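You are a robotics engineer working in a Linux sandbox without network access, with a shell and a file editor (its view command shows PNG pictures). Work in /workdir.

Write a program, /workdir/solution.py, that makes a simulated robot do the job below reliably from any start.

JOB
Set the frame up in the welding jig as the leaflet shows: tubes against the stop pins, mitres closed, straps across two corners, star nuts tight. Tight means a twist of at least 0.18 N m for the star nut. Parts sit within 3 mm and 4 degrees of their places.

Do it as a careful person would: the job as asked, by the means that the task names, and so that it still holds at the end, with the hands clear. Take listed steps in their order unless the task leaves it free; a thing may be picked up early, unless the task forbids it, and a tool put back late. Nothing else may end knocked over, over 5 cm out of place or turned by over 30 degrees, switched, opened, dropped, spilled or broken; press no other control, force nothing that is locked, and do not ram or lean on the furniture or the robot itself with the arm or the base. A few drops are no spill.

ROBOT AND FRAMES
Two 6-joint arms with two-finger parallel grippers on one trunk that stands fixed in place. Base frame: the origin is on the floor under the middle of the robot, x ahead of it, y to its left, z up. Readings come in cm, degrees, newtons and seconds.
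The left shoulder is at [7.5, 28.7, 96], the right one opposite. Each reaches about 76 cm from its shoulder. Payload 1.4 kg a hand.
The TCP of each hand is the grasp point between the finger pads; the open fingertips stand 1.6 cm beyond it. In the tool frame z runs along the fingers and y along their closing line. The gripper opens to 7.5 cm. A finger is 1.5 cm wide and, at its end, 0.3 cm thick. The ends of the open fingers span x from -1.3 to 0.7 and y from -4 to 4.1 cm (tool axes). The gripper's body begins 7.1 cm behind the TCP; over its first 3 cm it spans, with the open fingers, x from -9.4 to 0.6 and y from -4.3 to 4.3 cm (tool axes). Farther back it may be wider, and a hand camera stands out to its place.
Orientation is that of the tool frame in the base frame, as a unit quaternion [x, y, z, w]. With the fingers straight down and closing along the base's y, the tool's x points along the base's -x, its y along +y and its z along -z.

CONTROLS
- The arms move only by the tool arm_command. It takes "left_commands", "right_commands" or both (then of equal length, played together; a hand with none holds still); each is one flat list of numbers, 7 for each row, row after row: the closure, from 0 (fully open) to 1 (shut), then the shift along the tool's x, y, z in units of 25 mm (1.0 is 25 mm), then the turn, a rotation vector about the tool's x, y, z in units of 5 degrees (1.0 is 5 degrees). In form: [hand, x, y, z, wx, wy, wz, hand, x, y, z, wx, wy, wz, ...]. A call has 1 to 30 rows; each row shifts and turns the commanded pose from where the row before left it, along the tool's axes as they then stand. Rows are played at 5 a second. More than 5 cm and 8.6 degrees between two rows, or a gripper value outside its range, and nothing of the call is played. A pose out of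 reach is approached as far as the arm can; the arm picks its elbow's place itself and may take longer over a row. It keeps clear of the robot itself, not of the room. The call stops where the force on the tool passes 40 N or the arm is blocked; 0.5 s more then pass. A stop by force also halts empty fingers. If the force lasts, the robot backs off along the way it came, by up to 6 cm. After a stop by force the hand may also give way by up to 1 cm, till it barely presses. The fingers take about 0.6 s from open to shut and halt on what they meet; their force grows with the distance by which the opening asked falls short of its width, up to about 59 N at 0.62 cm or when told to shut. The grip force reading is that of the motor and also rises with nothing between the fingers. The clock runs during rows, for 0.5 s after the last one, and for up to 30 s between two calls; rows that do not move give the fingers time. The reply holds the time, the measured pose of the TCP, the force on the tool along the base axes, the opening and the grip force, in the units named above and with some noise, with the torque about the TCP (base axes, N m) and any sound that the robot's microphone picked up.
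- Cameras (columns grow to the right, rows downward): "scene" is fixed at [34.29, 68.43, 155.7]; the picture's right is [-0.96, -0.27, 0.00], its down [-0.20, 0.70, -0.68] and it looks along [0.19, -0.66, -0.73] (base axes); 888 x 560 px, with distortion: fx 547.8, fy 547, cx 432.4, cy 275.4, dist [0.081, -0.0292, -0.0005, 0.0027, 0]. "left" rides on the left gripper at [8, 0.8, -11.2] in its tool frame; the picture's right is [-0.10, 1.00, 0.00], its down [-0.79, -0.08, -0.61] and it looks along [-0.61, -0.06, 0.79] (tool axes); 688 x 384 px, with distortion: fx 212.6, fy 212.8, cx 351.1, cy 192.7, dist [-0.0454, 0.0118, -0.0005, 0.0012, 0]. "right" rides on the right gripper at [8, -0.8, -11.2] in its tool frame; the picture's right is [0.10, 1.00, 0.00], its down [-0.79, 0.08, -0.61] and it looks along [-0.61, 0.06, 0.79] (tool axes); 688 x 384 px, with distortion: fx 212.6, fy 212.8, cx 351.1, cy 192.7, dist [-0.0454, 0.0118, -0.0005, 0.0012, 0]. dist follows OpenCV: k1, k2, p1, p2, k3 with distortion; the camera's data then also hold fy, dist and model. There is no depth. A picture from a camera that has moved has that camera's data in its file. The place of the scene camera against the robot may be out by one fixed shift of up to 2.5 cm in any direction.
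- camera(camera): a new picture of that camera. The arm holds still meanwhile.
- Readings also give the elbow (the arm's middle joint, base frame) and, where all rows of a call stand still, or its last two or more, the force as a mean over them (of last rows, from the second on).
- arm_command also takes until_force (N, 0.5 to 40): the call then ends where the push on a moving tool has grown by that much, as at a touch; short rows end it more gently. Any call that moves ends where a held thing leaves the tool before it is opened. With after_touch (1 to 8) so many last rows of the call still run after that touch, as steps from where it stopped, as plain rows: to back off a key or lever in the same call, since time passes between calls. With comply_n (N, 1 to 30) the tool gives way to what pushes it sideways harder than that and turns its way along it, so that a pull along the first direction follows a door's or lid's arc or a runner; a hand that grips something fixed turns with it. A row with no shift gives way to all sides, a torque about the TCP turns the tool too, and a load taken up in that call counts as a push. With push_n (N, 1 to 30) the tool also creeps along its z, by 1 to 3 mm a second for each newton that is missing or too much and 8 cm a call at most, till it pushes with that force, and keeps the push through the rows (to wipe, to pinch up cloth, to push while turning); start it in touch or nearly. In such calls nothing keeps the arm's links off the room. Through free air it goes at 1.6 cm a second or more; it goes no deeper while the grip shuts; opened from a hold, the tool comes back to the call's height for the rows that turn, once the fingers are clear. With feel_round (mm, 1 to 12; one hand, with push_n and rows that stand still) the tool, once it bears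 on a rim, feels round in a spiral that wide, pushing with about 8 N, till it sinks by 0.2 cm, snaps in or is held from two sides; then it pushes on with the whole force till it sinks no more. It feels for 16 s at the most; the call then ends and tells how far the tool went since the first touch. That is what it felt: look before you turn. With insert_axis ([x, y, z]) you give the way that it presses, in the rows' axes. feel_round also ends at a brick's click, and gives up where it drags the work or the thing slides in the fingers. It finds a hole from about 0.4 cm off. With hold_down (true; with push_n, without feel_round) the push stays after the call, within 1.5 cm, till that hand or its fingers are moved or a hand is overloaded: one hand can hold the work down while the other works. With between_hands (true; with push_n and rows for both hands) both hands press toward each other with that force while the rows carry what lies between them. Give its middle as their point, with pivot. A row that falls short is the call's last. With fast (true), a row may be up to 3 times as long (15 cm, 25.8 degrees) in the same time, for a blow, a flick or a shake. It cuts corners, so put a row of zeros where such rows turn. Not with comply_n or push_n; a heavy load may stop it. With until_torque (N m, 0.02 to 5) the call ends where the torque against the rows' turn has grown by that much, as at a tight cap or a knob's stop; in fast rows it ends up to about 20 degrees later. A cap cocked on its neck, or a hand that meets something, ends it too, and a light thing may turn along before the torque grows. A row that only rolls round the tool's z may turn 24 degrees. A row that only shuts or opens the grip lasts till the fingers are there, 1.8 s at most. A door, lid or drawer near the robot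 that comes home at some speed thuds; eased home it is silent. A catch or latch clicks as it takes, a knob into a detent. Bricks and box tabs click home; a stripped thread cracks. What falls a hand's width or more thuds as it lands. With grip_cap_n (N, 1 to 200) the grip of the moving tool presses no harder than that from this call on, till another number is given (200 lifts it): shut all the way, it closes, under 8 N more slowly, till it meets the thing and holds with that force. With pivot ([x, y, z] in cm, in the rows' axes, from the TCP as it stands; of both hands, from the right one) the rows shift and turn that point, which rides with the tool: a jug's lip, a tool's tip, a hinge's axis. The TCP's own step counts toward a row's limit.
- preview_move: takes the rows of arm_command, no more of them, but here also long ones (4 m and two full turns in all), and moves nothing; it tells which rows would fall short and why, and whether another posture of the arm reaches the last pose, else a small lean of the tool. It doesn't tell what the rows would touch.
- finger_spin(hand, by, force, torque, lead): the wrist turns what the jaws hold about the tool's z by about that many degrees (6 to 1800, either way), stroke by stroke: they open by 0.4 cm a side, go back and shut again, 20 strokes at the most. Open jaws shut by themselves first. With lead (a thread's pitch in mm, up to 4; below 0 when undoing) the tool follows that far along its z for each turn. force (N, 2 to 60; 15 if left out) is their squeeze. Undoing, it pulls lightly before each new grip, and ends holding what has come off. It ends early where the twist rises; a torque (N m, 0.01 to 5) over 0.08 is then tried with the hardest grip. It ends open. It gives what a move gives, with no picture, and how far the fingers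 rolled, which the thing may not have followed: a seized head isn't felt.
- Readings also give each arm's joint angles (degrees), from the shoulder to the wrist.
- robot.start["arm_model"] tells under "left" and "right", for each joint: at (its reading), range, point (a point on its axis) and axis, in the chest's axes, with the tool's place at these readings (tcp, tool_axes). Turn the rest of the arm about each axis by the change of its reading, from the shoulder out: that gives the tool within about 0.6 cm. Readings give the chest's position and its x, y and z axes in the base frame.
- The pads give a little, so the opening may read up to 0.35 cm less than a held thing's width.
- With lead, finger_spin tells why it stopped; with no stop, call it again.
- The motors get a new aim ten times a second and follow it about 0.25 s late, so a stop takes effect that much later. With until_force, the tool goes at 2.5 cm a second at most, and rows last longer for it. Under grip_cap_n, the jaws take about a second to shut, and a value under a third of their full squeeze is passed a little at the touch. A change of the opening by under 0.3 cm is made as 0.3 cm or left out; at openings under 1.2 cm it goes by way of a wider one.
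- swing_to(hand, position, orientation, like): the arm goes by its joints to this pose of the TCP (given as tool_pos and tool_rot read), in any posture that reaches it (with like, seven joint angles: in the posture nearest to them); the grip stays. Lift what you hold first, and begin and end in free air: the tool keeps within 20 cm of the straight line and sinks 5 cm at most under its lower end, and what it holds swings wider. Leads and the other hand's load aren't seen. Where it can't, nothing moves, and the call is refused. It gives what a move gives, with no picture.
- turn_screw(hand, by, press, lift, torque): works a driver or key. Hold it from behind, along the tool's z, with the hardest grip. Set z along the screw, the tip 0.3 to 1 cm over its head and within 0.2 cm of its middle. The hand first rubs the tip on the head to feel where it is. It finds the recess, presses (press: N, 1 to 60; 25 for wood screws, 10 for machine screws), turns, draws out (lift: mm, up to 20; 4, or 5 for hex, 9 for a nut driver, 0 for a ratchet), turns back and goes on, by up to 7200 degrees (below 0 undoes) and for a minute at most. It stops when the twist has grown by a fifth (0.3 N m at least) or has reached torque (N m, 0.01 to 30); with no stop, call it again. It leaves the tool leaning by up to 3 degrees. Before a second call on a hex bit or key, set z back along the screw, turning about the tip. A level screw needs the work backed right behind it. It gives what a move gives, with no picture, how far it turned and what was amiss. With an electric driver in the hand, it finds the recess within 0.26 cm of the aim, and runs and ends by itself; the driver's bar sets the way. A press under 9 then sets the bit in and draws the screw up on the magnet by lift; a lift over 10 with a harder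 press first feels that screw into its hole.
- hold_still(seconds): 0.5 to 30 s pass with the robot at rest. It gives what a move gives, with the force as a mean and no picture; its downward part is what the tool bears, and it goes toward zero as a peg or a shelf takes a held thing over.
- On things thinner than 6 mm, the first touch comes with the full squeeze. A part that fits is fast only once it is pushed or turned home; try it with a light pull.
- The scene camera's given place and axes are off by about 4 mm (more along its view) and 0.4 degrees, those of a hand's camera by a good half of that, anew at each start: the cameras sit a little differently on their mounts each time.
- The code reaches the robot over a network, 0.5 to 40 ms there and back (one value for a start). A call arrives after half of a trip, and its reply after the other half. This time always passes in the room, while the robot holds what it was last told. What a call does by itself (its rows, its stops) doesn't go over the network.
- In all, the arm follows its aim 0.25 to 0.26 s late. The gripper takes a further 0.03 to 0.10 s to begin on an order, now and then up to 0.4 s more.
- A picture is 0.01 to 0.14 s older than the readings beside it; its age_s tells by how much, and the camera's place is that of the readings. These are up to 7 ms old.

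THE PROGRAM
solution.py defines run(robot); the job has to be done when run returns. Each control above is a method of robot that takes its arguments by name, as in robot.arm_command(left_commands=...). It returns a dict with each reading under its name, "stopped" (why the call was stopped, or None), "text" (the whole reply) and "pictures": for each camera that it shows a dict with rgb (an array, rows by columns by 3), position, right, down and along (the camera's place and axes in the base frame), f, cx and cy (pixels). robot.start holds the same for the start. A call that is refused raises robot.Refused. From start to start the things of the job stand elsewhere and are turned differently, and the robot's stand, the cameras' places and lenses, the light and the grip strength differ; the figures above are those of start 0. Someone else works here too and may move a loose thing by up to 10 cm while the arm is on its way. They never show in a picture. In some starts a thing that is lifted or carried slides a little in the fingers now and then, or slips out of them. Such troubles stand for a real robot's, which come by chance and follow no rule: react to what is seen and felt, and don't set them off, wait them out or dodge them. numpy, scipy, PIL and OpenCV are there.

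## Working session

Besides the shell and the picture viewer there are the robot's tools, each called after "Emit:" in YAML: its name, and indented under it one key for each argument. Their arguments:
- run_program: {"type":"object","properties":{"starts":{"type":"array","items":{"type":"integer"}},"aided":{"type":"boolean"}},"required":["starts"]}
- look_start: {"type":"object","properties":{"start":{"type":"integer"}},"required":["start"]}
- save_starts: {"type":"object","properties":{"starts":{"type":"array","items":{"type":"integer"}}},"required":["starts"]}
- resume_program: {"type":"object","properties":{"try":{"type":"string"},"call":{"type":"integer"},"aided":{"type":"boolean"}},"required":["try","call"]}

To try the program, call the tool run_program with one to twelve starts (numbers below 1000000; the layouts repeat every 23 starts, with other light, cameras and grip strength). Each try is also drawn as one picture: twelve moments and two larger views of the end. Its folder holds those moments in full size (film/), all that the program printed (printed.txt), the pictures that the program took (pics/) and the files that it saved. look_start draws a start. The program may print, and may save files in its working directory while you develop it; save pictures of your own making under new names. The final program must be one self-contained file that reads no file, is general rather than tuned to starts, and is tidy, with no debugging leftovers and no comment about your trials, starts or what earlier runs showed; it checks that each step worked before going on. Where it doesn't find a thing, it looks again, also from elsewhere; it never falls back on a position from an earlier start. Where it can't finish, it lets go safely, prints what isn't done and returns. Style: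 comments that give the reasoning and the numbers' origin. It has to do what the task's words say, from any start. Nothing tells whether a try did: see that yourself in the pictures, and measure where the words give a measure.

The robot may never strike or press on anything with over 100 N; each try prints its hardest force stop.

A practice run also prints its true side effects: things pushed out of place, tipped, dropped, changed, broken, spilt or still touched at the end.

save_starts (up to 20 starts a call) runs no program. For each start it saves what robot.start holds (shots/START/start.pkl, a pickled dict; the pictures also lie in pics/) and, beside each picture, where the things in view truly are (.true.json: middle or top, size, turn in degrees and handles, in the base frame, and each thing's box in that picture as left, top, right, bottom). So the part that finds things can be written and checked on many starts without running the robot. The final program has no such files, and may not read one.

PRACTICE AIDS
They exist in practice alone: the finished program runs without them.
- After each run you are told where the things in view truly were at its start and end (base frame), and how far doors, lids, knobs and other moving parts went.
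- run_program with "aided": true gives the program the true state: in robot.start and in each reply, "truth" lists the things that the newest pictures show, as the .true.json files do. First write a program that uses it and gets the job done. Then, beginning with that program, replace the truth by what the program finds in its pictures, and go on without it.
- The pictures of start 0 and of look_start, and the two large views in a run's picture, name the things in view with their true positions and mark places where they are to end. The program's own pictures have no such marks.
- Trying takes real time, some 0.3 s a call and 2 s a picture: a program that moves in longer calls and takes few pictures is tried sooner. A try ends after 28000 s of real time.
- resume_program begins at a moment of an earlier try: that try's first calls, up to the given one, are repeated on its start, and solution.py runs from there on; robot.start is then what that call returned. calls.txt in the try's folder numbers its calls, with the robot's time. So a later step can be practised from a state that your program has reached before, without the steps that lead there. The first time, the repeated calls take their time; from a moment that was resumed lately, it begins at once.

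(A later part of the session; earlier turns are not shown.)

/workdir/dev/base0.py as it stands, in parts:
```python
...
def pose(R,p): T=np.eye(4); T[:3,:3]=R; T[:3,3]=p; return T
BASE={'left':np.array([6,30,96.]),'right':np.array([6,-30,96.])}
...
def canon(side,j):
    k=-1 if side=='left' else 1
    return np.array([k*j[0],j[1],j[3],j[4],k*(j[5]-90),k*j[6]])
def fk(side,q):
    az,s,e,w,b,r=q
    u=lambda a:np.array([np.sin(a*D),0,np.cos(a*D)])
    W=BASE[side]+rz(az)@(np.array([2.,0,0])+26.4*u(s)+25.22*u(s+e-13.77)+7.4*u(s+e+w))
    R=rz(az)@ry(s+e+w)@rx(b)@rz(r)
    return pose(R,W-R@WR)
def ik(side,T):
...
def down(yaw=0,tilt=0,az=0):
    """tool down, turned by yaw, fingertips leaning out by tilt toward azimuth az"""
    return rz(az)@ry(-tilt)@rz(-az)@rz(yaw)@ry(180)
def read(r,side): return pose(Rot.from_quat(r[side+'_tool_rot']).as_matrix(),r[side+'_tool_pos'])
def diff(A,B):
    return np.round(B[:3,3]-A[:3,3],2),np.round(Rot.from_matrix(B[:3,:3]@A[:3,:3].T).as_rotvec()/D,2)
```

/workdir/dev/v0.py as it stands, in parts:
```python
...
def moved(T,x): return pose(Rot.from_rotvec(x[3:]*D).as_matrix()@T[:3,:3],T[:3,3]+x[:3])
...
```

```bash
cd /workdir/dev && cat > a4.py <<'E'
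from v0 import *
np.set_printoptions(suppress=True,precision=2,linewidth=200)
def err6(A,B): return np.r_[B[:3,3]-A[:3,3],Rot.from_matrix(B[:3,:3]@A[:3,:3].T).as_rotvec()/D]
def grav(q):
    az,s,e,w,b,r=q
    t4=np.sin((s+e+w)*D); t3=np.sin((s+e-13.77)*D); t2=np.sin(s*D)
    return t2,t3,t4,np.sin(b*D)
def model(x,o,lvl):
    side=o['side']; q=o['qp'].copy(); q+=x[:6]; t2,t3,t4,t5=grav(q)
    if lvl>=2: q[1]+=x[12]*(t2+0.6*t3+.1*t4); q[2]+=x[13]*(t3+0.2*t4); q[3]+=x[14]*t4; q[4]+=x[15]*t5
    if lvl>=3: q+=x[16:22]*np.tanh(o['dq'])
    T=fk(side,q)
    if lvl>=4:
        T=T@moved(np.eye(4),np.r_[x[22:25],0,0,0]*0)
        B=pose(np.eye(3),BASE[side]); T=B@moved(np.eye(4),x[22:28])@np.linalg.inv(B)@T
    if lvl>=1: T=T@moved(np.eye(4),x[6:12])
    return T
for st in (0,23):
    Tp,out=pickle.load(open(f'cal{st}.pkl','rb'))
    Tp=pose(np.eye(3),[51.2,-0.3,76.6])
    for o in out: o['qp']=ik(o['side'],o['Tr']); o['Tt']=o['Tc']@np.linalg.inv(o['X'])
    out=[o for o in out if o['qp'] is not None and o['m']>=9 and o['e']<0.4]
    print(st,len(out))
    for lvl in range(5):
        def res(x,raw=False):
            P=moved(Tp,np.r_[x[:3],0,0,x[3]])
            R=np.array([err6(model(x[4:32] if o['side']=='left' else x[32:],o,lvl),P@o['Tt']) for o in out])
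            return R if raw else np.r_[(R/[.1,.1,.1,.2,.2,.2]).ravel(),x*0.3]
        S=least_squares(res,np.zeros(60),loss='cauchy',f_scale=2); R=res(S.x,True)
        print(lvl,'mad',1.48*np.median(abs(R),0),'plate',S.x[:4])
        if lvl in (1,4):
          for k in (4,32): print('   ',S.x[k:k+6],S.x[k+6:k+12],S.x[k+12:k+16],S.x[k+16:k+22],S.x[k+22:k+28])
    if st==0:
        for o,r in zip(out,R):
            if o['side']=='right': print(o['tag'],r,o['qp'].round(),o['m'],round(o['e'],2))
E
python3 a4.py
```

```text
0 68
0 mad [0.24 0.18 0.15 0.23 0.14 0.18] plate [-0.32  2.01 -0.16  1.81]
1 mad [0.08 0.15 0.08 0.21 0.13 0.16] plate [-0.32  1.95  0.16  1.65]
    [ 1.34  0.21 -0.12  2.74  0.05  1.01] [-0.14 -0.   -0.22 -0.03 -0.17  1.01] [-0.  0.  0.  0.] [ 0.  0. -0. -0. -0. -0.] [ 0. -0. -0.  0. -0. -0.]
    [ 2.14 -0.35  0.38 -1.77  2.1   1.49] [-0.25  0.4  -0.26 -0.17 -0.1   1.45] [0. 0. 0. 0.] [0. 0. 0. 0. 0. 0.] [0. 0. 0. 0. 0. 0.]
2 mad [0.09 0.13 0.08 0.18 0.11 0.17] plate [-0.43  2.    0.27  1.68]
3 mad [0.04 0.07 0.07 0.15 0.11 0.09] plate [-0.28  2.04  0.21  1.72]
4 mad [0.04 0.04 0.04 0.09 0.1  0.07] plate [-0.18  0.56  0.12  0.15]
    [-0.01  0.53 -0.36  2.77  0.59  1.03] [-0.1   0.04 -0.26 -0.08 -0.05  1.02] [ 0.33  0.23  0.59 -0.28] [-0.17 -0.05 -0.02 -0.01 -0.05 -0.04] [ 0.98 -0.24 -0.26  0.01 -1.09 -0.01]
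    [ 0.31  0.14  0.33 -1.92  1.82  1.54] [-0.23  0.38 -0.05 -0.16 -0.05  1.51] [ 0.38 -0.21  0.69 -0.44] [-0.18 -0.03 -0.03 -0.02 -0.06 -0.05] [-0.79 -0.32  0.14  0.12 -0.77  0.31]
rand [ 0.02 -0.01  0.06 -0.14 -0.02 -0.08] [32. 30. 74. 56. -3. 83.] 20 0.16
rand [ 0.04 -0.02  0.04 -0.03  0.2   0.09] [34. 22. 87. 55. -2. 53.] 22 0.18
rand [ 0.03 -0.03 -0.06  0.06 -0.07 -0.09] [30. 28. 83. 53. 15. -2.] 19 0.17
rand [ 0.01  0.04 -0.12  0.03  0.01 -0.06] [ 24.  23.  90.  61.   4. -14.] 14 0.14
rand [-0.02  0.02 -0.01 -0.15 -0.03  0.2 ] [ 23.  23.  87.  59. -10.  39.] 21 0.15
rand [-0.   -0.02 -0.02  0.09 -0.06  0.04] [ 24.  29.  88.  49. -22.  24.] 20 0.19
loop [ 0.06 -0.05 -0.04  0.11 -0.08  0.03] [ 26.  31.  89.  50. -21.  25.] 17 0.15
loop [-0.04  0.02 -0.02 -0.06  0.06  0.17] [ 25.  30.  89.  49. -22.  24.] 18 0.17
loop [-0.06  0.04 -0.    0.02 -0.07  0.08] [ 23.  29.  87.  47. -23.  22.] 20 0.18
loop [ 0.04 -0.06 -0.07  0.02 -0.1  -0.03] [ 24.  29.  89.  48. -22.  23.] 18 0.2
rand [-0.01 -0.01 -0.06  0.   -0.07 -0.03] [ 29.  21. 100.  43.  14. -70.] 20 0.17
rand [-0.01 -0.05 -0.    0.07  0.1   0.15] [33. 22. 90. 52. -5. 22.] 19 0.14
rand [ 0.01  0.03  0.09 -0.06  0.1  -0.06] [  20.   19.   85.   68.   -3. -101.] 19 0.16
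rand [-0.05  0.11  0.05 -0.16 -0.09 -0.06] [ 48.  33.  72.  52.  13. -80.] 18 0.19
rand [-0.03  0.05  0.13 -0.12 -0.02 -0.13] [ 30.  27.  75.  81.   2. -72.] 16 0.16
rand [ 0.04 -0.03  0.06  0.01  0.1   0.  ] [ 52.  35.  81.  42.  26. -91.] 21 0.15
rand [ 0.04 -0.02  0.07 -0.    0.12  0.01] [36. 26. 79. 53.  4. 85.] 21 0.19
rand [-0.1   0.06 -0.   -0.18 -0.31 -0.01] [ 15.  26.  76.  60. -12.  47.] 17 0.14
rand [ 0.01  0.01  0.04 -0.04  0.08 -0.11] [ 15.   8. 108.  51. -27. 104.] 21 0.11
rand [-0.03  0.05  0.    0.02 -0.06  0.02] [ 46.  22.  99.  32.   4. -83.] 16 0.2
loop [-0.02 -0.01 -0.01 -0.03  0.08 -0.09] [ 48.  24. 100.  33.   6. -82.] 16 0.19
loop [-0.05  0.08 -0.01 -0.13  0.    0.01] [ 47.  24.  99.  32.   5. -83.] 16 0.21
loop [-0.05  0.02 -0.01 -0.   -0.07 -0.03] [ 45.  22.  98.  31.   3. -85.] 17 0.21
loop [ 0.   -0.06 -0.07  0.06 -0.15 -0.18] [ 46.  22.  99.  31.   4. -84.] 16 0.21
rand [ 0.04 -0.12  0.02  0.1   0.08 -0.  ] [ 37.  14.  93.  58. -14. -34.] 20 0.19
rand [ 0.05 -0.07 -0.    0.04 -0.01 -0.  ] [ 34.  16. 106.  32.  14. -88.] 20 0.15
rand [-0.01  0.01  0.03 -0.01  0.04 -0.06] [ 30.  40.  64.  70.   6. -72.] 18 0.18
rand [-0.01 -0.04 -0.06  0.19  0.02  0.01] [  18.   46.   41.   75.    8. -111.] 18 0.13
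rand [-0.02  0.14  0.11 -0.13  0.07  0.1 ] [ 17.  20. 110.  21. -14.  80.] 16 0.17
rand [-0.04  0.01 -0.06  0.06 -0.09 -0.03] [ 41.  22.  84.  50.  13. -42.] 21 0.2
rand [ 0.02 -0.03  0.01  0.05 -0.03 -0.04] [28. 38. 61. 81.  0.  9.] 17 0.13
rand [ 0.01 -0.02 -0.    0.01  0.08  0.02] [29. 35. 82. 36.  8. 63.] 14 0.21
rand [ 0.06 -0.   -0.08  0.08  0.07  0.09] [31. 22. 94. 41.  9. 14.] 22 0.19
rand [ 0.06 -0.01 -0.    0.03  0.02 -0.01] [ 12.  46.  46.  69. -10. -52.] 18 0.16
23 68
0 mad [0.14 0.19 0.08 0.3  0.18 0.17] plate [ 0.17  1.59 -0.1   0.94]
1 mad [0.09 0.14 0.09 0.24 0.12 0.17] plate [-0.29  1.89  0.2   1.6 ]
    [ 1.4   0.18 -0.23  2.82 -0.03  1.08] [ 0.4  -0.21 -0.49 -0.22 -0.12  1.09] [ 0. -0.  0.  0.] [-0.  0. -0. -0.  0.  0.] [ 0.  0. -0. -0.  0. -0.]
    [ 1.98 -0.35  0.39 -1.8   2.    1.51] [ 0.05  0.08 -0.46 -0.03 -0.16  1.5 ] [0. 0. 0. 0.] [0. 0. 0. 0. 0. 0.] [0. 0. 0. 0. 0. 0.]
2 mad [0.09 0.12 0.06 0.18 0.12 0.16] plate [-0.39  1.9   0.27  1.59]
3 mad [0.04 0.05 0.07 0.15 0.08 0.08] plate [-0.23  1.96  0.18  1.64]
4 mad [0.04 0.05 0.04 0.08 0.07 0.03] plate [-0.13  0.56  0.07  0.13]
    [ 0.02  0.83 -1.12  2.82  0.51  1.07] [ 0.44 -0.17 -0.51 -0.26  0.03  1.08] [ 0.26  0.81  0.52 -0.38] [-0.18 -0.07 -0.01 -0.01 -0.06 -0.05] [ 0.95 -0.16 -0.28 -0.06 -1.23  0.02]
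    [ 0.29  0.61  0.11 -2.08  1.73  1.6 ] [ 0.06  0.06 -0.19 -0.03 -0.12  1.6 ] [ 0.3  -0.04  0.62 -0.47] [-0.19 -0.04 -0.04 -0.02 -0.07 -0.04] [-0.81 -0.4   0.21  0.2  -0.94  0.29]
```

```bash
cd /workdir/dev && cat > e3.py <<'E'
def run(robot):
    np.set_printoptions(suppress=True,precision=2,linewidth=200)
    cmd={}; side='left'
    def swing(T):
        r=robot.swing_to(hand=side,position=[float(v) for v in T[:3,3]],orientation=[float(v) for v in Rot.from_matrix(T[:3,:3]).as_quat()])
        cmd[side]=T; return r
    def play(Ts,tag,**kw):
        rows=[]
        for T in Ts:
            d=np.linalg.inv(cmd[side])@T; cmd[side]=T
            rows+=[0.0,*(d[:3,3]/2.5),*(Rot.from_matrix(d[:3,:3]).as_rotvec()/D/5)]
        r=robot.arm_command(**{side+'_commands':[float(v) for v in rows]},**kw)
        q=canon(side,r[side+'_joint angles'])
        print(tag,read(r,side)[:3,3],diff(T,read(r,side))[0],q-ik(side,T),r[side+'_contact_force'],r['stopped'] or '')
        return r
    T0=pose(down(-20,10,-25),[48,10,90]); swing(T0); print(ik(side,T0))
    P=lambda *d:pose(T0[:3,:3],T0[:3,3]+d)
    for k in range(1,17): play([P(0,0,-0.15*k)],'dz')
    for k in range(2): play([P(0,0,-2.4)]*5,'still')
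    for rep in range(3):
        play([P(0,0,-2.4+0.8*k) for k in range(1,4)],'up  ')
        play([P(0,0,-2.4*k/24) for k in range(1,25)],'slow')
    for rep in range(3):
        play([P(0,0,-2.4+0.8*k) for k in range(1,4)],'up  ')
        play([P(0,0,-2.4*k/4) for k in range(1,5)],'fast')
    q0=ik(side,P(0,0,-2.4)); dl=np.array([.27,.8,.55,.35,.35,.45])
    for rep in range(4):
        play([P(1,1,0)]*2,'away')
        play([fk(side,q0+dl*a) for a in (2,-1.8,1.6,-1.4,1.3,-1.2,1.1,-1,0.9,-.8,0)],'shake')
    for rep in range(4):
        play([P(1,1,0)]*2,'away')
        play([fk(side,q0+dl*a) for a in np.repeat((1.6,-1.4,1.3,-1.2,1.1,-1,0.9,-.8,0),2)],'shake2')
E
cat base0.py e3.py > ../solution.py
```

```text
(no output)
```

Emit:
run_program:
  starts: [9]

```text
start 9: the program ran to its end; ended at 77 s after 47 calls; force stops 0; side effects: none; picture: runs/006_start9/film.png
truly, at the start (base frame, cm): red stop pin middle [63.3, 11.2, 76.2], turned -65.0 degrees; red stop pin middle [53.5, -5.5, 76.7], turned -90.0 degrees; red stop pin middle [45.7, -15.6, 76.2], turned -108.0 degrees; red stop pin middle [69.4, -15.9, 76.2], turned -55.0 degrees; long mitred tube middle [66.2, 49.6, 75.0], turned -81.0 degrees; long mitred tube middle [54.5, 54.3, 75.0], turned -74.0 degrees; short mitred tube middle [42.6, 56.4, 75.0], turned -108.0 degrees; short mitred tube middle [43.3, 38.4, 75.0], turned -166.0 degrees; corner strap middle [37.2, -5.4, 74.5], turned -118.0 degrees; corner strap middle [44.9, -0.2, 74.5], turned -91.0 degrees; star nut middle [46.4, -9.5, 75.0], turned 29.0 degrees; star nut middle [44.4, -27.1, 75.0], turned 49.0 degrees; large gear wheel middle [47.5, -72.2, 74.8], turned -90.0 degrees; stop pin holder middle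 [53.5, -8.1, 75.2], turned -90.0 degrees
truly, at the end (base frame, cm): red stop pin middle [63.3, 11.2, 76.2], turned -65.0 degrees; red stop pin middle [53.5, -5.5, 76.7], turned -90.0 degrees; red stop pin middle [45.7, -15.6, 76.2], turned -108.0 degrees; red stop pin middle [69.4, -15.9, 76.2], turned -55.0 degrees; long mitred tube middle [66.2, 49.6, 75.0], turned -81.0 degrees; long mitred tube middle [54.5, 54.3, 75.0], turned -74.0 degrees; short mitred tube middle [42.6, 56.4, 75.0], turned -108.0 degrees; short mitred tube middle [43.3, 38.4, 75.0], turned -166.0 degrees; corner strap middle [37.2, -5.4, 74.5], turned -118.0 degrees; corner strap middle [44.9, -0.2, 74.5], turned -91.0 degrees; star nut middle [46.4, -9.5, 75.0], turned 29.0 degrees; star nut middle [44.4, -27.1, 75.0], turned 49.0 degrees; stop pin holder middle [53.5, -8.1, 75.2], turned -90.0 degrees; welding jig leaflet middle [81.2, 9.8, 87.3], turned -85.0 degrees; large gear wheel middle [47.5, -72.2, 74.8], turned -90.0 degrees
83  0.54 -0.31  0.3  -0.31] [0.0, -0.6, 0.3] 
up   [47.68  9.94 89.48] [-0.32 -0.06 -0.52] [-0.11 -0.55  2.08 -1.23  0.3  -0.31] [-0.8, 0.9, -0.4] 
slow [47.8   9.89 87.8 ] [-0.2  -0.11  0.2 ] [-0.11 -0.83  1.04 -0.51  0.3  -0.31] [1.1, 0.2, 0.0] 
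up   [47.62 10.11 89.35] [-0.38  0.11 -0.65] [ 0.09 -0.55  2.48 -1.43  0.3  -0.31] [-1.8, 0.9, -1.9] 
fast [47.85  9.87 87.86] [-0.15 -0.13  0.26] [-0.11 -0.83  0.94 -0.51  0.3  -0.31] [0.7, -0.8, 1.1] 
up   [47.58  9.95 89.37] [-0.42 -0.05 -0.63] [-0.11 -0.55  2.38 -1.43  0.3  -0.31] [-2.0, 0.8, -1.0] 
fast [47.92  9.79 88.03] [-0.08 -0.21  0.43] [-0.11 -0.83  0.54 -0.41  0.3  -0.31] [1.0, -0.7, 1.1] 
up   [47.62 10.01 89.43] [-0.38  0.01 -0.57] [-0.01 -0.55  2.18 -1.13  0.3  -0.31] [-1.3, 1.1, -1.3] 
fast [47.92  9.83 88.  ] [-0.08 -0.17  0.4 ] [-0.11 -0.83  0.64 -0.41  0.3  -0.31] [1.1, -0.2, 1.3] 
away [48.64 10.77 90.19] [-0.36 -0.23  0.19] [-0.38 -1.55  2.42 -1.37  0.03 -0.56] [-1.6, 0.2, -0.1] 
shake [47.79 10.04 87.38] [-0.21  0.04 -0.22] [-0.11 -0.33  1.14 -0.61 -0.1  -0.11] [-1.9, 1.6, 0.5] 
away [48.72 10.82 90.27] [-0.28 -0.18  0.27] [-0.38 -1.55  2.22 -1.27 -0.27 -0.66] [-2.0, 0.3, -0.7] 
shake [47.84  9.97 87.45] [-0.16 -0.03 -0.15] [-0.11 -0.33  0.94 -0.51 -0.1  -0.11] [0.6, 0.2, -0.4] 
away [48.63 10.82 90.19] [-0.37 -0.18  0.19] [-0.48 -1.45  2.22 -1.17 -0.27 -0.56] [-4.2, 1.4, -0.5] 
shake [47.8   9.92 87.27] [-0.2  -0.08 -0.33] [-0.21 -0.13  0.94 -0.71 -0.1  -0.31] [-0.5, 0.4, -0.4] 
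away [48.61 10.88 89.94] [-0.39 -0.12 -0.06] [-0.38 -1.35  2.52 -1.37 -0.37 -0.66] [-0.9, 1.4, -0.2] 
shake [47.7  10.09 87.22] [-0.3   0.09 -0.38] [-0.01 -0.33  1.44 -0.71  0.1  -0.11] [-0.9, 1.0, -0.2] 
away [48.59 10.83 90.14] [-0.41 -0.17  0.14] [-0.38 -1.55  2.42 -1.17 -0.17 -0.56] [-3.5, 1.3, -0.8] 
shake2 [47.65 10.01 87.29] [-0.35  0.01 -0.31] [-0.11 -0.33  1.34 -0.51  0.1  -0.21] [-0.1, 1.4, -0.7] 
away [48.7  10.81 90.33] [-0.3  -0.19  0.33] [-0.38 -1.55  1.92 -0.97 -0.17 -0.56] [-3.0, -0.1, -1.1] 
shake2 [47.66 10.03 87.28] [-0.34  0.03 -0.32] [-0.21 -0.13  1.04 -0.31 -0.1  -0.41] [-1.0, 1.1, -1.7] 
away [48.66 10.75 90.21] [-0.34 -0.25  0.21] [-0.48 -1.35  1.92 -0.97 -0.37 -0.86] [-1.8, 1.4, -0.3] 
shake2 [47.7  10.12 87.16] [-0.3   0.12 -0.44] [-0.01 -0.23  1.54 -0.81 -0.   -0.21] [-0.1, 0.2, 0.4] 
away [48.63 10.98 90.12] [-0.37 -0.02  0.12] [-0.18 -1.45  2.42 -1.17 -0.27 -0.56] [-0.3, -0.3, 0.3] 
shake2 [47.59  9.98 87.22] [-0.41 -0.02 -0.38] [-0.21 -0.33  1.44 -0.51 -0.2  -0.41] [-0.6, -0.8, -0.1]
```

```bash
head -24 /workdir/runs/006_start9/printed.txt
```

```text
[-24.99  47.45  55.02  67.53   0.    -4.99]
dz [47.72  9.98 90.06] [-0.28 -0.02  0.21] [-0.01 -0.54  0.52  0.22  0.4  -0.31] [-1.3, -0.5, -0.6] 
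dz [47.77  9.98 90.06] [-0.23 -0.02  0.36] [-0.01 -0.53  0.17  0.46  0.4  -0.31] [-2.0, 0.2, 0.6] 
dz [47.97  9.91 90.05] [-0.03 -0.09  0.5 ] [ 0.09 -0.53 -0.08  0.21  0.4  -0.31] [0.4, -0.6, 0.8] 
dz [47.98  9.86 89.96] [-0.02 -0.14  0.56] [-0.01 -0.53 -0.32  0.35  0.4  -0.31] [-1.7, -0.1, -0.1] 
dz [48.06  9.87 89.87] [ 0.06 -0.13  0.62] [ 0.09 -0.53 -0.46  0.39  0.4  -0.31] [0.7, -0.4, 0.8] 
dz [47.94  9.89 89.56] [-0.06 -0.11  0.46] [-0.01 -0.63  0.01  0.12  0.4  -0.31] [1.3, -0.1, 0.5] 
dz [47.95  9.87 89.49] [-0.05 -0.13  0.54] [-0.01 -0.64 -0.12  0.16  0.4  -0.31] [0.2, -0.4, 1.5] 
dz [47.96  9.84 89.44] [-0.04 -0.16  0.64] [-0.01 -0.65 -0.24  0.39  0.4  -0.41] [-0.1, -0.6, 0.0] 
dz [48.04  9.84 89.35] [ 0.04 -0.16  0.7 ] [-0.01 -0.66 -0.46  0.42  0.4  -0.31] [1.0, 0.0, 1.1] 
dz [48.08  9.92 89.15] [ 0.08 -0.08  0.65] [ 0.09 -0.68 -0.27  0.25  0.4  -0.31] [2.0, -1.3, -0.1] 
dz [48.01  9.85 88.91] [ 0.01 -0.15  0.56] [-0.01 -0.7  -0.08  0.18  0.4  -0.31] [0.0, 0.4, 0.7] 
dz [48.09  9.8  88.92] [ 0.09 -0.2   0.72] [-0.01 -0.72 -0.39  0.2   0.4  -0.31] [0.5, 0.1, 0.5] 
dz [48.04  9.79 88.74] [ 0.04 -0.21  0.69] [-0.01 -0.74 -0.29  0.23  0.4  -0.31] [0.0, 0.3, 0.7] 
dz [47.99  9.83 88.49] [-0.01 -0.17  0.59] [-0.01 -0.77  0.02  0.15  0.4  -0.41] [0.0, 0.3, 0.7] 
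dz [48.05  9.79 88.44] [ 0.05 -0.21  0.69] [-0.01 -0.8  -0.07  0.07  0.4  -0.31] [0.3, -0.7, 1.0] 
dz [48.06  9.79 88.29] [ 0.06 -0.21  0.69] [-0.01 -0.83 -0.06  0.09  0.4  -0.41] [-0.5, 0.0, 0.0] 
still [48.05  9.79 88.28] [ 0.05 -0.21  0.68] [-0.01 -0.83 -0.06  0.09  0.4  -0.31] [0.6, -0.4, 1.3] 
still [48.04  9.8  88.26] [ 0.04 -0.2   0.66] [-0.01 -0.83 -0.06  0.09  0.4  -0.31] [0.9, -0.2, 0.6] 
up   [47.84  9.94 89.87] [-0.16 -0.06 -0.13] [-0.01 -0.45  1.18 -0.73  0.4  -0.31] [-2.2, 0.7, -1.0] 
slow [48.    9.85 88.17] [ 0.   -0.15  0.57] [-0.01 -0.83  0.14 -0.01  0.3  -0.31] [1.1, -0.1, 1.4] 
up   [47.64  9.96 89.52] [-0.36 -0.04 -0.48] [-0.11 -0.55  2.08 -1.13  0.3  -0.31] [-1.2, 1.3, -1.8] 
slow [47.95  9.86 88.01] [-0.05 -0.14  0.41] [-0.01 -0.83  0.54 -0.31  0.3  -0.31] [0.0, -0.6, 0.3] 
up   [47.68  9.94 89.48] [-0.32 -0.06 -0.52] [-0.11 -0.55  2.08 -1.23  0.3  -0.31] [-0.8, 0.9, -0.4] 
```

```bash
cd /workdir/dev && cat > e3.py <<'E'
def run(robot):
    np.set_printoptions(suppress=True,precision=2,linewidth=200)
    cmd={}; side='left'
    def swing(T):
        r=robot.swing_to(hand=side,position=[float(v) for v in T[:3,3]],orientation=[float(v) for v in Rot.from_matrix(T[:3,:3]).as_quat()])
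        cmd[side]=T; return r
    def play(Ts,**kw):
        rows=[]
        for T in Ts:
            d=np.linalg.inv(cmd[side])@T; cmd[side]=T
            rows+=[0.0,*(d[:3,3]/2.5),*(Rot.from_matrix(d[:3,:3]).as_rotvec()/D/5)]
        return robot.arm_command(**{side+'_commands':[float(v) for v in rows]},**kw)
    def show(tag,r):
        T=cmd[side]; q=canon(side,r[side+'_joint angles'])
        print(tag,diff(T,read(r,side))[0],q-ik(side,T),r['stopped'] or '')
    q0=ik(side,pose(down(-20,10,-25),[48,10,90])); d=np.array([4,-4,-4,4,4,4.])
    Q=lambda a:fk(side,q0+a*d)
    swing(Q(0))
    for k in range(16):
        play([Q(a) for a in (.25,.5,.75,1)]); show('rows',play([Q(a) for a in (.75,.5,.25,0,0)]))
    for k in range(8):
        swing(Q(1)); show('swing',swing(Q(0)))
    for k in range(8):
        swing(Q(1)); show('swing+rows',play([Q(a) for a in (.75,.5,.25,0,0)]))
    for k in range(8):
        show('both',play([Q(a) for a in (.25,.5,.75,1,1,.75,.5,.35,.2,.15,.1,.05,0,0)]))
    print(robot.preview_move(left_commands=[0,0,0,0,0,0,0]))
    print(robot.preview_move(left_commands=[0,-8,0,0,0,0,0]))
E
cat base0.py e3.py > ../solution.py
```

```text
(no output)
```

Emit:
run_program:
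  starts: [9]

```text
start 9: the program ran to its end; ended at 104 s after 75 calls; force stops 0; side effects: none; picture: runs/007_start9/film.png
truly, at the start (base frame, cm): red stop pin middle [63.3, 11.2, 76.2], turned -65.0 degrees; red stop pin middle [53.5, -5.5, 76.7], turned -90.0 degrees; red stop pin middle [45.7, -15.6, 76.2], turned -108.0 degrees; red stop pin middle [69.4, -15.9, 76.2], turned -55.0 degrees; long mitred tube middle [66.2, 49.6, 75.0], turned -81.0 degrees; long mitred tube middle [54.5, 54.3, 75.0], turned -74.0 degrees; short mitred tube middle [42.6, 56.4, 75.0], turned -108.0 degrees; short mitred tube middle [43.3, 38.4, 75.0], turned -166.0 degrees; corner strap middle [37.2, -5.4, 74.5], turned -118.0 degrees; corner strap middle [44.9, -0.2, 74.5], turned -91.0 degrees; star nut middle [46.4, -9.5, 75.0], turned 29.0 degrees; star nut middle [44.4, -27.1, 75.0], turned 49.0 degrees; large gear wheel middle [47.5, -72.2, 74.8], turned -90.0 degrees; stop pin holder middle [53.5, -8.1, 75.2], turned -90.0 degrees
truly, at the end (base frame, cm): red stop pin middle [63.3, 11.2, 76.2], turned -65.0 degrees; red stop pin middle [53.5, -5.5, 76.7], turned -90.0 degrees; red stop pin middle [45.7, -15.6, 76.2], turned -108.0 degrees; red stop pin middle [69.4, -15.9, 76.2], turned -55.0 degrees; long mitred tube middle [66.2, 49.6, 75.0], turned -81.0 degrees; long mitred tube middle [54.5, 54.3, 75.0], turned -74.0 degrees; short mitred tube middle [42.6, 56.4, 75.0], turned -108.0 degrees; short mitred tube middle [43.3, 38.4, 75.0], turned -166.0 degrees; corner strap middle [37.2, -5.4, 74.5], turned -118.0 degrees; corner strap middle [44.9, -0.2, 74.5], turned -91.0 degrees; star nut middle [46.4, -9.5, 75.0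], turned 29.0 degrees; star nut middle [44.4, -27.1, 75.0], turned 49.0 degrees; stop pin holder middle [53.5, -8.1, 75.2], turned -90.0 degrees; welding jig leaflet middle [81.2, 9.8, 87.3], turned -85.0 degrees; large gear wheel middle [47.5, -72.2, 74.8], turned -90.0 degrees
  0.49] 
rows [ 0.19 -0.07  0.74] [ 0.19 -0.55 -0.72  0.37  0.6   0.29] 
rows [0.07 0.03 0.8 ] [ 0.19 -0.85 -0.22  0.27  0.6   0.29] 
rows [ 0.03 -0.03  0.71] [ 0.19 -0.95  0.08 -0.03  0.7   0.29] 
rows [0.17 0.02 0.76] [ 0.29 -0.85 -0.22  0.17  0.7   0.59] 
rows [0.17 0.03 0.87] [ 0.29 -0.75 -0.72  0.57  0.7   0.59] 
rows [ 0.14 -0.05  0.71] [ 0.19 -0.45 -0.72  0.47  0.4   0.29] 
rows [0.17 0.11 0.77] [ 0.39 -0.55 -0.82  0.67  0.6   0.59] 
swing [ 0.22 -0.01  1.13] [ 0.09 -1.25 -0.32  0.17  0.2   0.49] 
swing [ 0.29 -0.07  1.1 ] [ 0.19 -1.15 -0.42  0.07  0.5   0.49] 
swing [ 0.26 -0.06  1.08] [ 0.09 -1.05 -0.62  0.17  0.2   0.49] 
swing [ 0.21 -0.06  1.23] [ 0.09 -1.35 -0.32  0.07  0.3   0.19] 
swing [ 0.23 -0.11  1.14] [ 0.09 -1.25 -0.32  0.07  0.5   0.39] 
swing [ 0.2  -0.04  1.16] [ 0.19 -1.25 -0.52  0.27  0.5   0.39] 
swing [ 0.21 -0.08  1.23] [ 0.09 -1.45 -0.32  0.07  0.4   0.39] 
swing [ 0.26 -0.11  1.22] [ 0.09 -1.45 -0.22 -0.13  0.3   0.19] 
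swing+rows [ 0.02 -0.03  0.62] [ 0.09 -0.65 -0.32  0.37  0.5   0.39] 
swing+rows [ 0.15 -0.05  0.85] [ 0.19 -1.25  0.38 -0.33  0.5   0.39] 
swing+rows [ 0.01 -0.01  0.88] [ 0.19 -1.45  0.48 -0.23  0.6   0.39] 
swing+rows [ 0.13 -0.08  0.91] [ 0.09 -1.15 -0.12 -0.03  0.4   0.29] 
swing+rows [ 0.09 -0.02  0.82] [ 0.19 -0.95 -0.12  0.17  0.5   0.39] 
swing+rows [0.08 0.03 0.68] [ 0.29 -0.85 -0.02  0.07  0.6   0.39] 
swing+rows [ 0.16 -0.02  0.84] [ 0.19 -0.75 -0.52  0.47  0.5   0.29] 
swing+rows [0.14 0.06 0.76] [ 0.29 -0.75 -0.42  0.37  0.6   0.49] 
both [0.15 0.02 0.77] [ 0.19 -0.65 -0.62  0.47  0.5   0.59] 
both [ 0.16 -0.01  0.83] [ 0.19 -0.75 -0.52  0.37  0.5   0.49] 
both [ 0.06 -0.    0.53] [ 0.19 -0.35 -0.52  0.47  0.7   0.49] 
both [ 0.2  -0.    0.87] [ 0.29 -0.85 -0.42  0.27  0.6   0.59] 
both [0.09 0.06 0.54] [ 0.29 -0.35 -0.62  0.57  0.6   0.49] 
both [0.08 0.05 0.45] [ 0.19 -0.45 -0.32  0.27  0.4   0.49] 
both [0.15 0.05 0.86] [ 0.29 -0.95 -0.32  0.27  0.5   0.49] 
both [0.15 0.06 0.6 ] [ 0.29 -0.45 -0.62  0.47  0.6   0.49] 
{'stopped': None, 'text': 'every row is in reach', 'every row is in reach': '', 'pictures': {}}
{'stopped': None, 'text': 'left hand would fall short: row 1 (row 1: joint 4 at its end (1 is at the shoulder); short by 16.6 cm and 0.0 degrees; no clear posture reaches the last pose from here)', 'left hand would fall short': 'row 1 (row 1: joint 4 at its end (1 is at the shoulder); short by 16.6 cm and 0.0 degrees; no clear posture reaches the last pose from here)', 'pictures': {}}
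```

```bash
head -14 /workdir/runs/007_start9/printed.txt
```

```text
rows [ 0.1  -0.    0.72] [ 0.19 -0.65 -0.42  0.37  0.3   0.29] 
rows [0.13 0.05 0.78] [ 0.29 -0.75 -0.42  0.37  0.5   0.49] 
rows [ 0.1  -0.02  0.67] [ 0.29 -0.45 -0.82  0.67  0.7   0.59] 
rows [0.08 0.02 0.85] [ 0.29 -0.95 -0.32  0.37  0.8   0.49] 
rows [0.08 0.04 0.88] [ 0.19 -1.25  0.18 -0.03  0.4   0.39] 
rows [0.22 0.03 0.93] [ 0.29 -1.05 -0.32  0.17  0.5   0.59] 
rows [ 0.06 -0.02  0.87] [ 0.19 -1.05 -0.12  0.17  0.7   0.39] 
rows [0.11 0.13 0.8 ] [ 0.29 -0.65 -0.62  0.67  0.5   0.59] 
rows [0.13 0.03 0.8 ] [ 0.29 -0.75 -0.52  0.37  0.6   0.49] 
rows [ 0.19 -0.07  0.74] [ 0.19 -0.55 -0.72  0.37  0.6   0.29] 
rows [0.07 0.03 0.8 ] [ 0.19 -0.85 -0.22  0.27  0.6   0.29] 
rows [ 0.03 -0.03  0.71] [ 0.19 -0.95  0.08 -0.03  0.7   0.29] 
rows [0.17 0.02 0.76] [ 0.29 -0.85 -0.22  0.17  0.7   0.59] 
rows [0.17 0.03 0.87] [ 0.29 -0.75 -0.72  0.57  0.7   0.59] 
```

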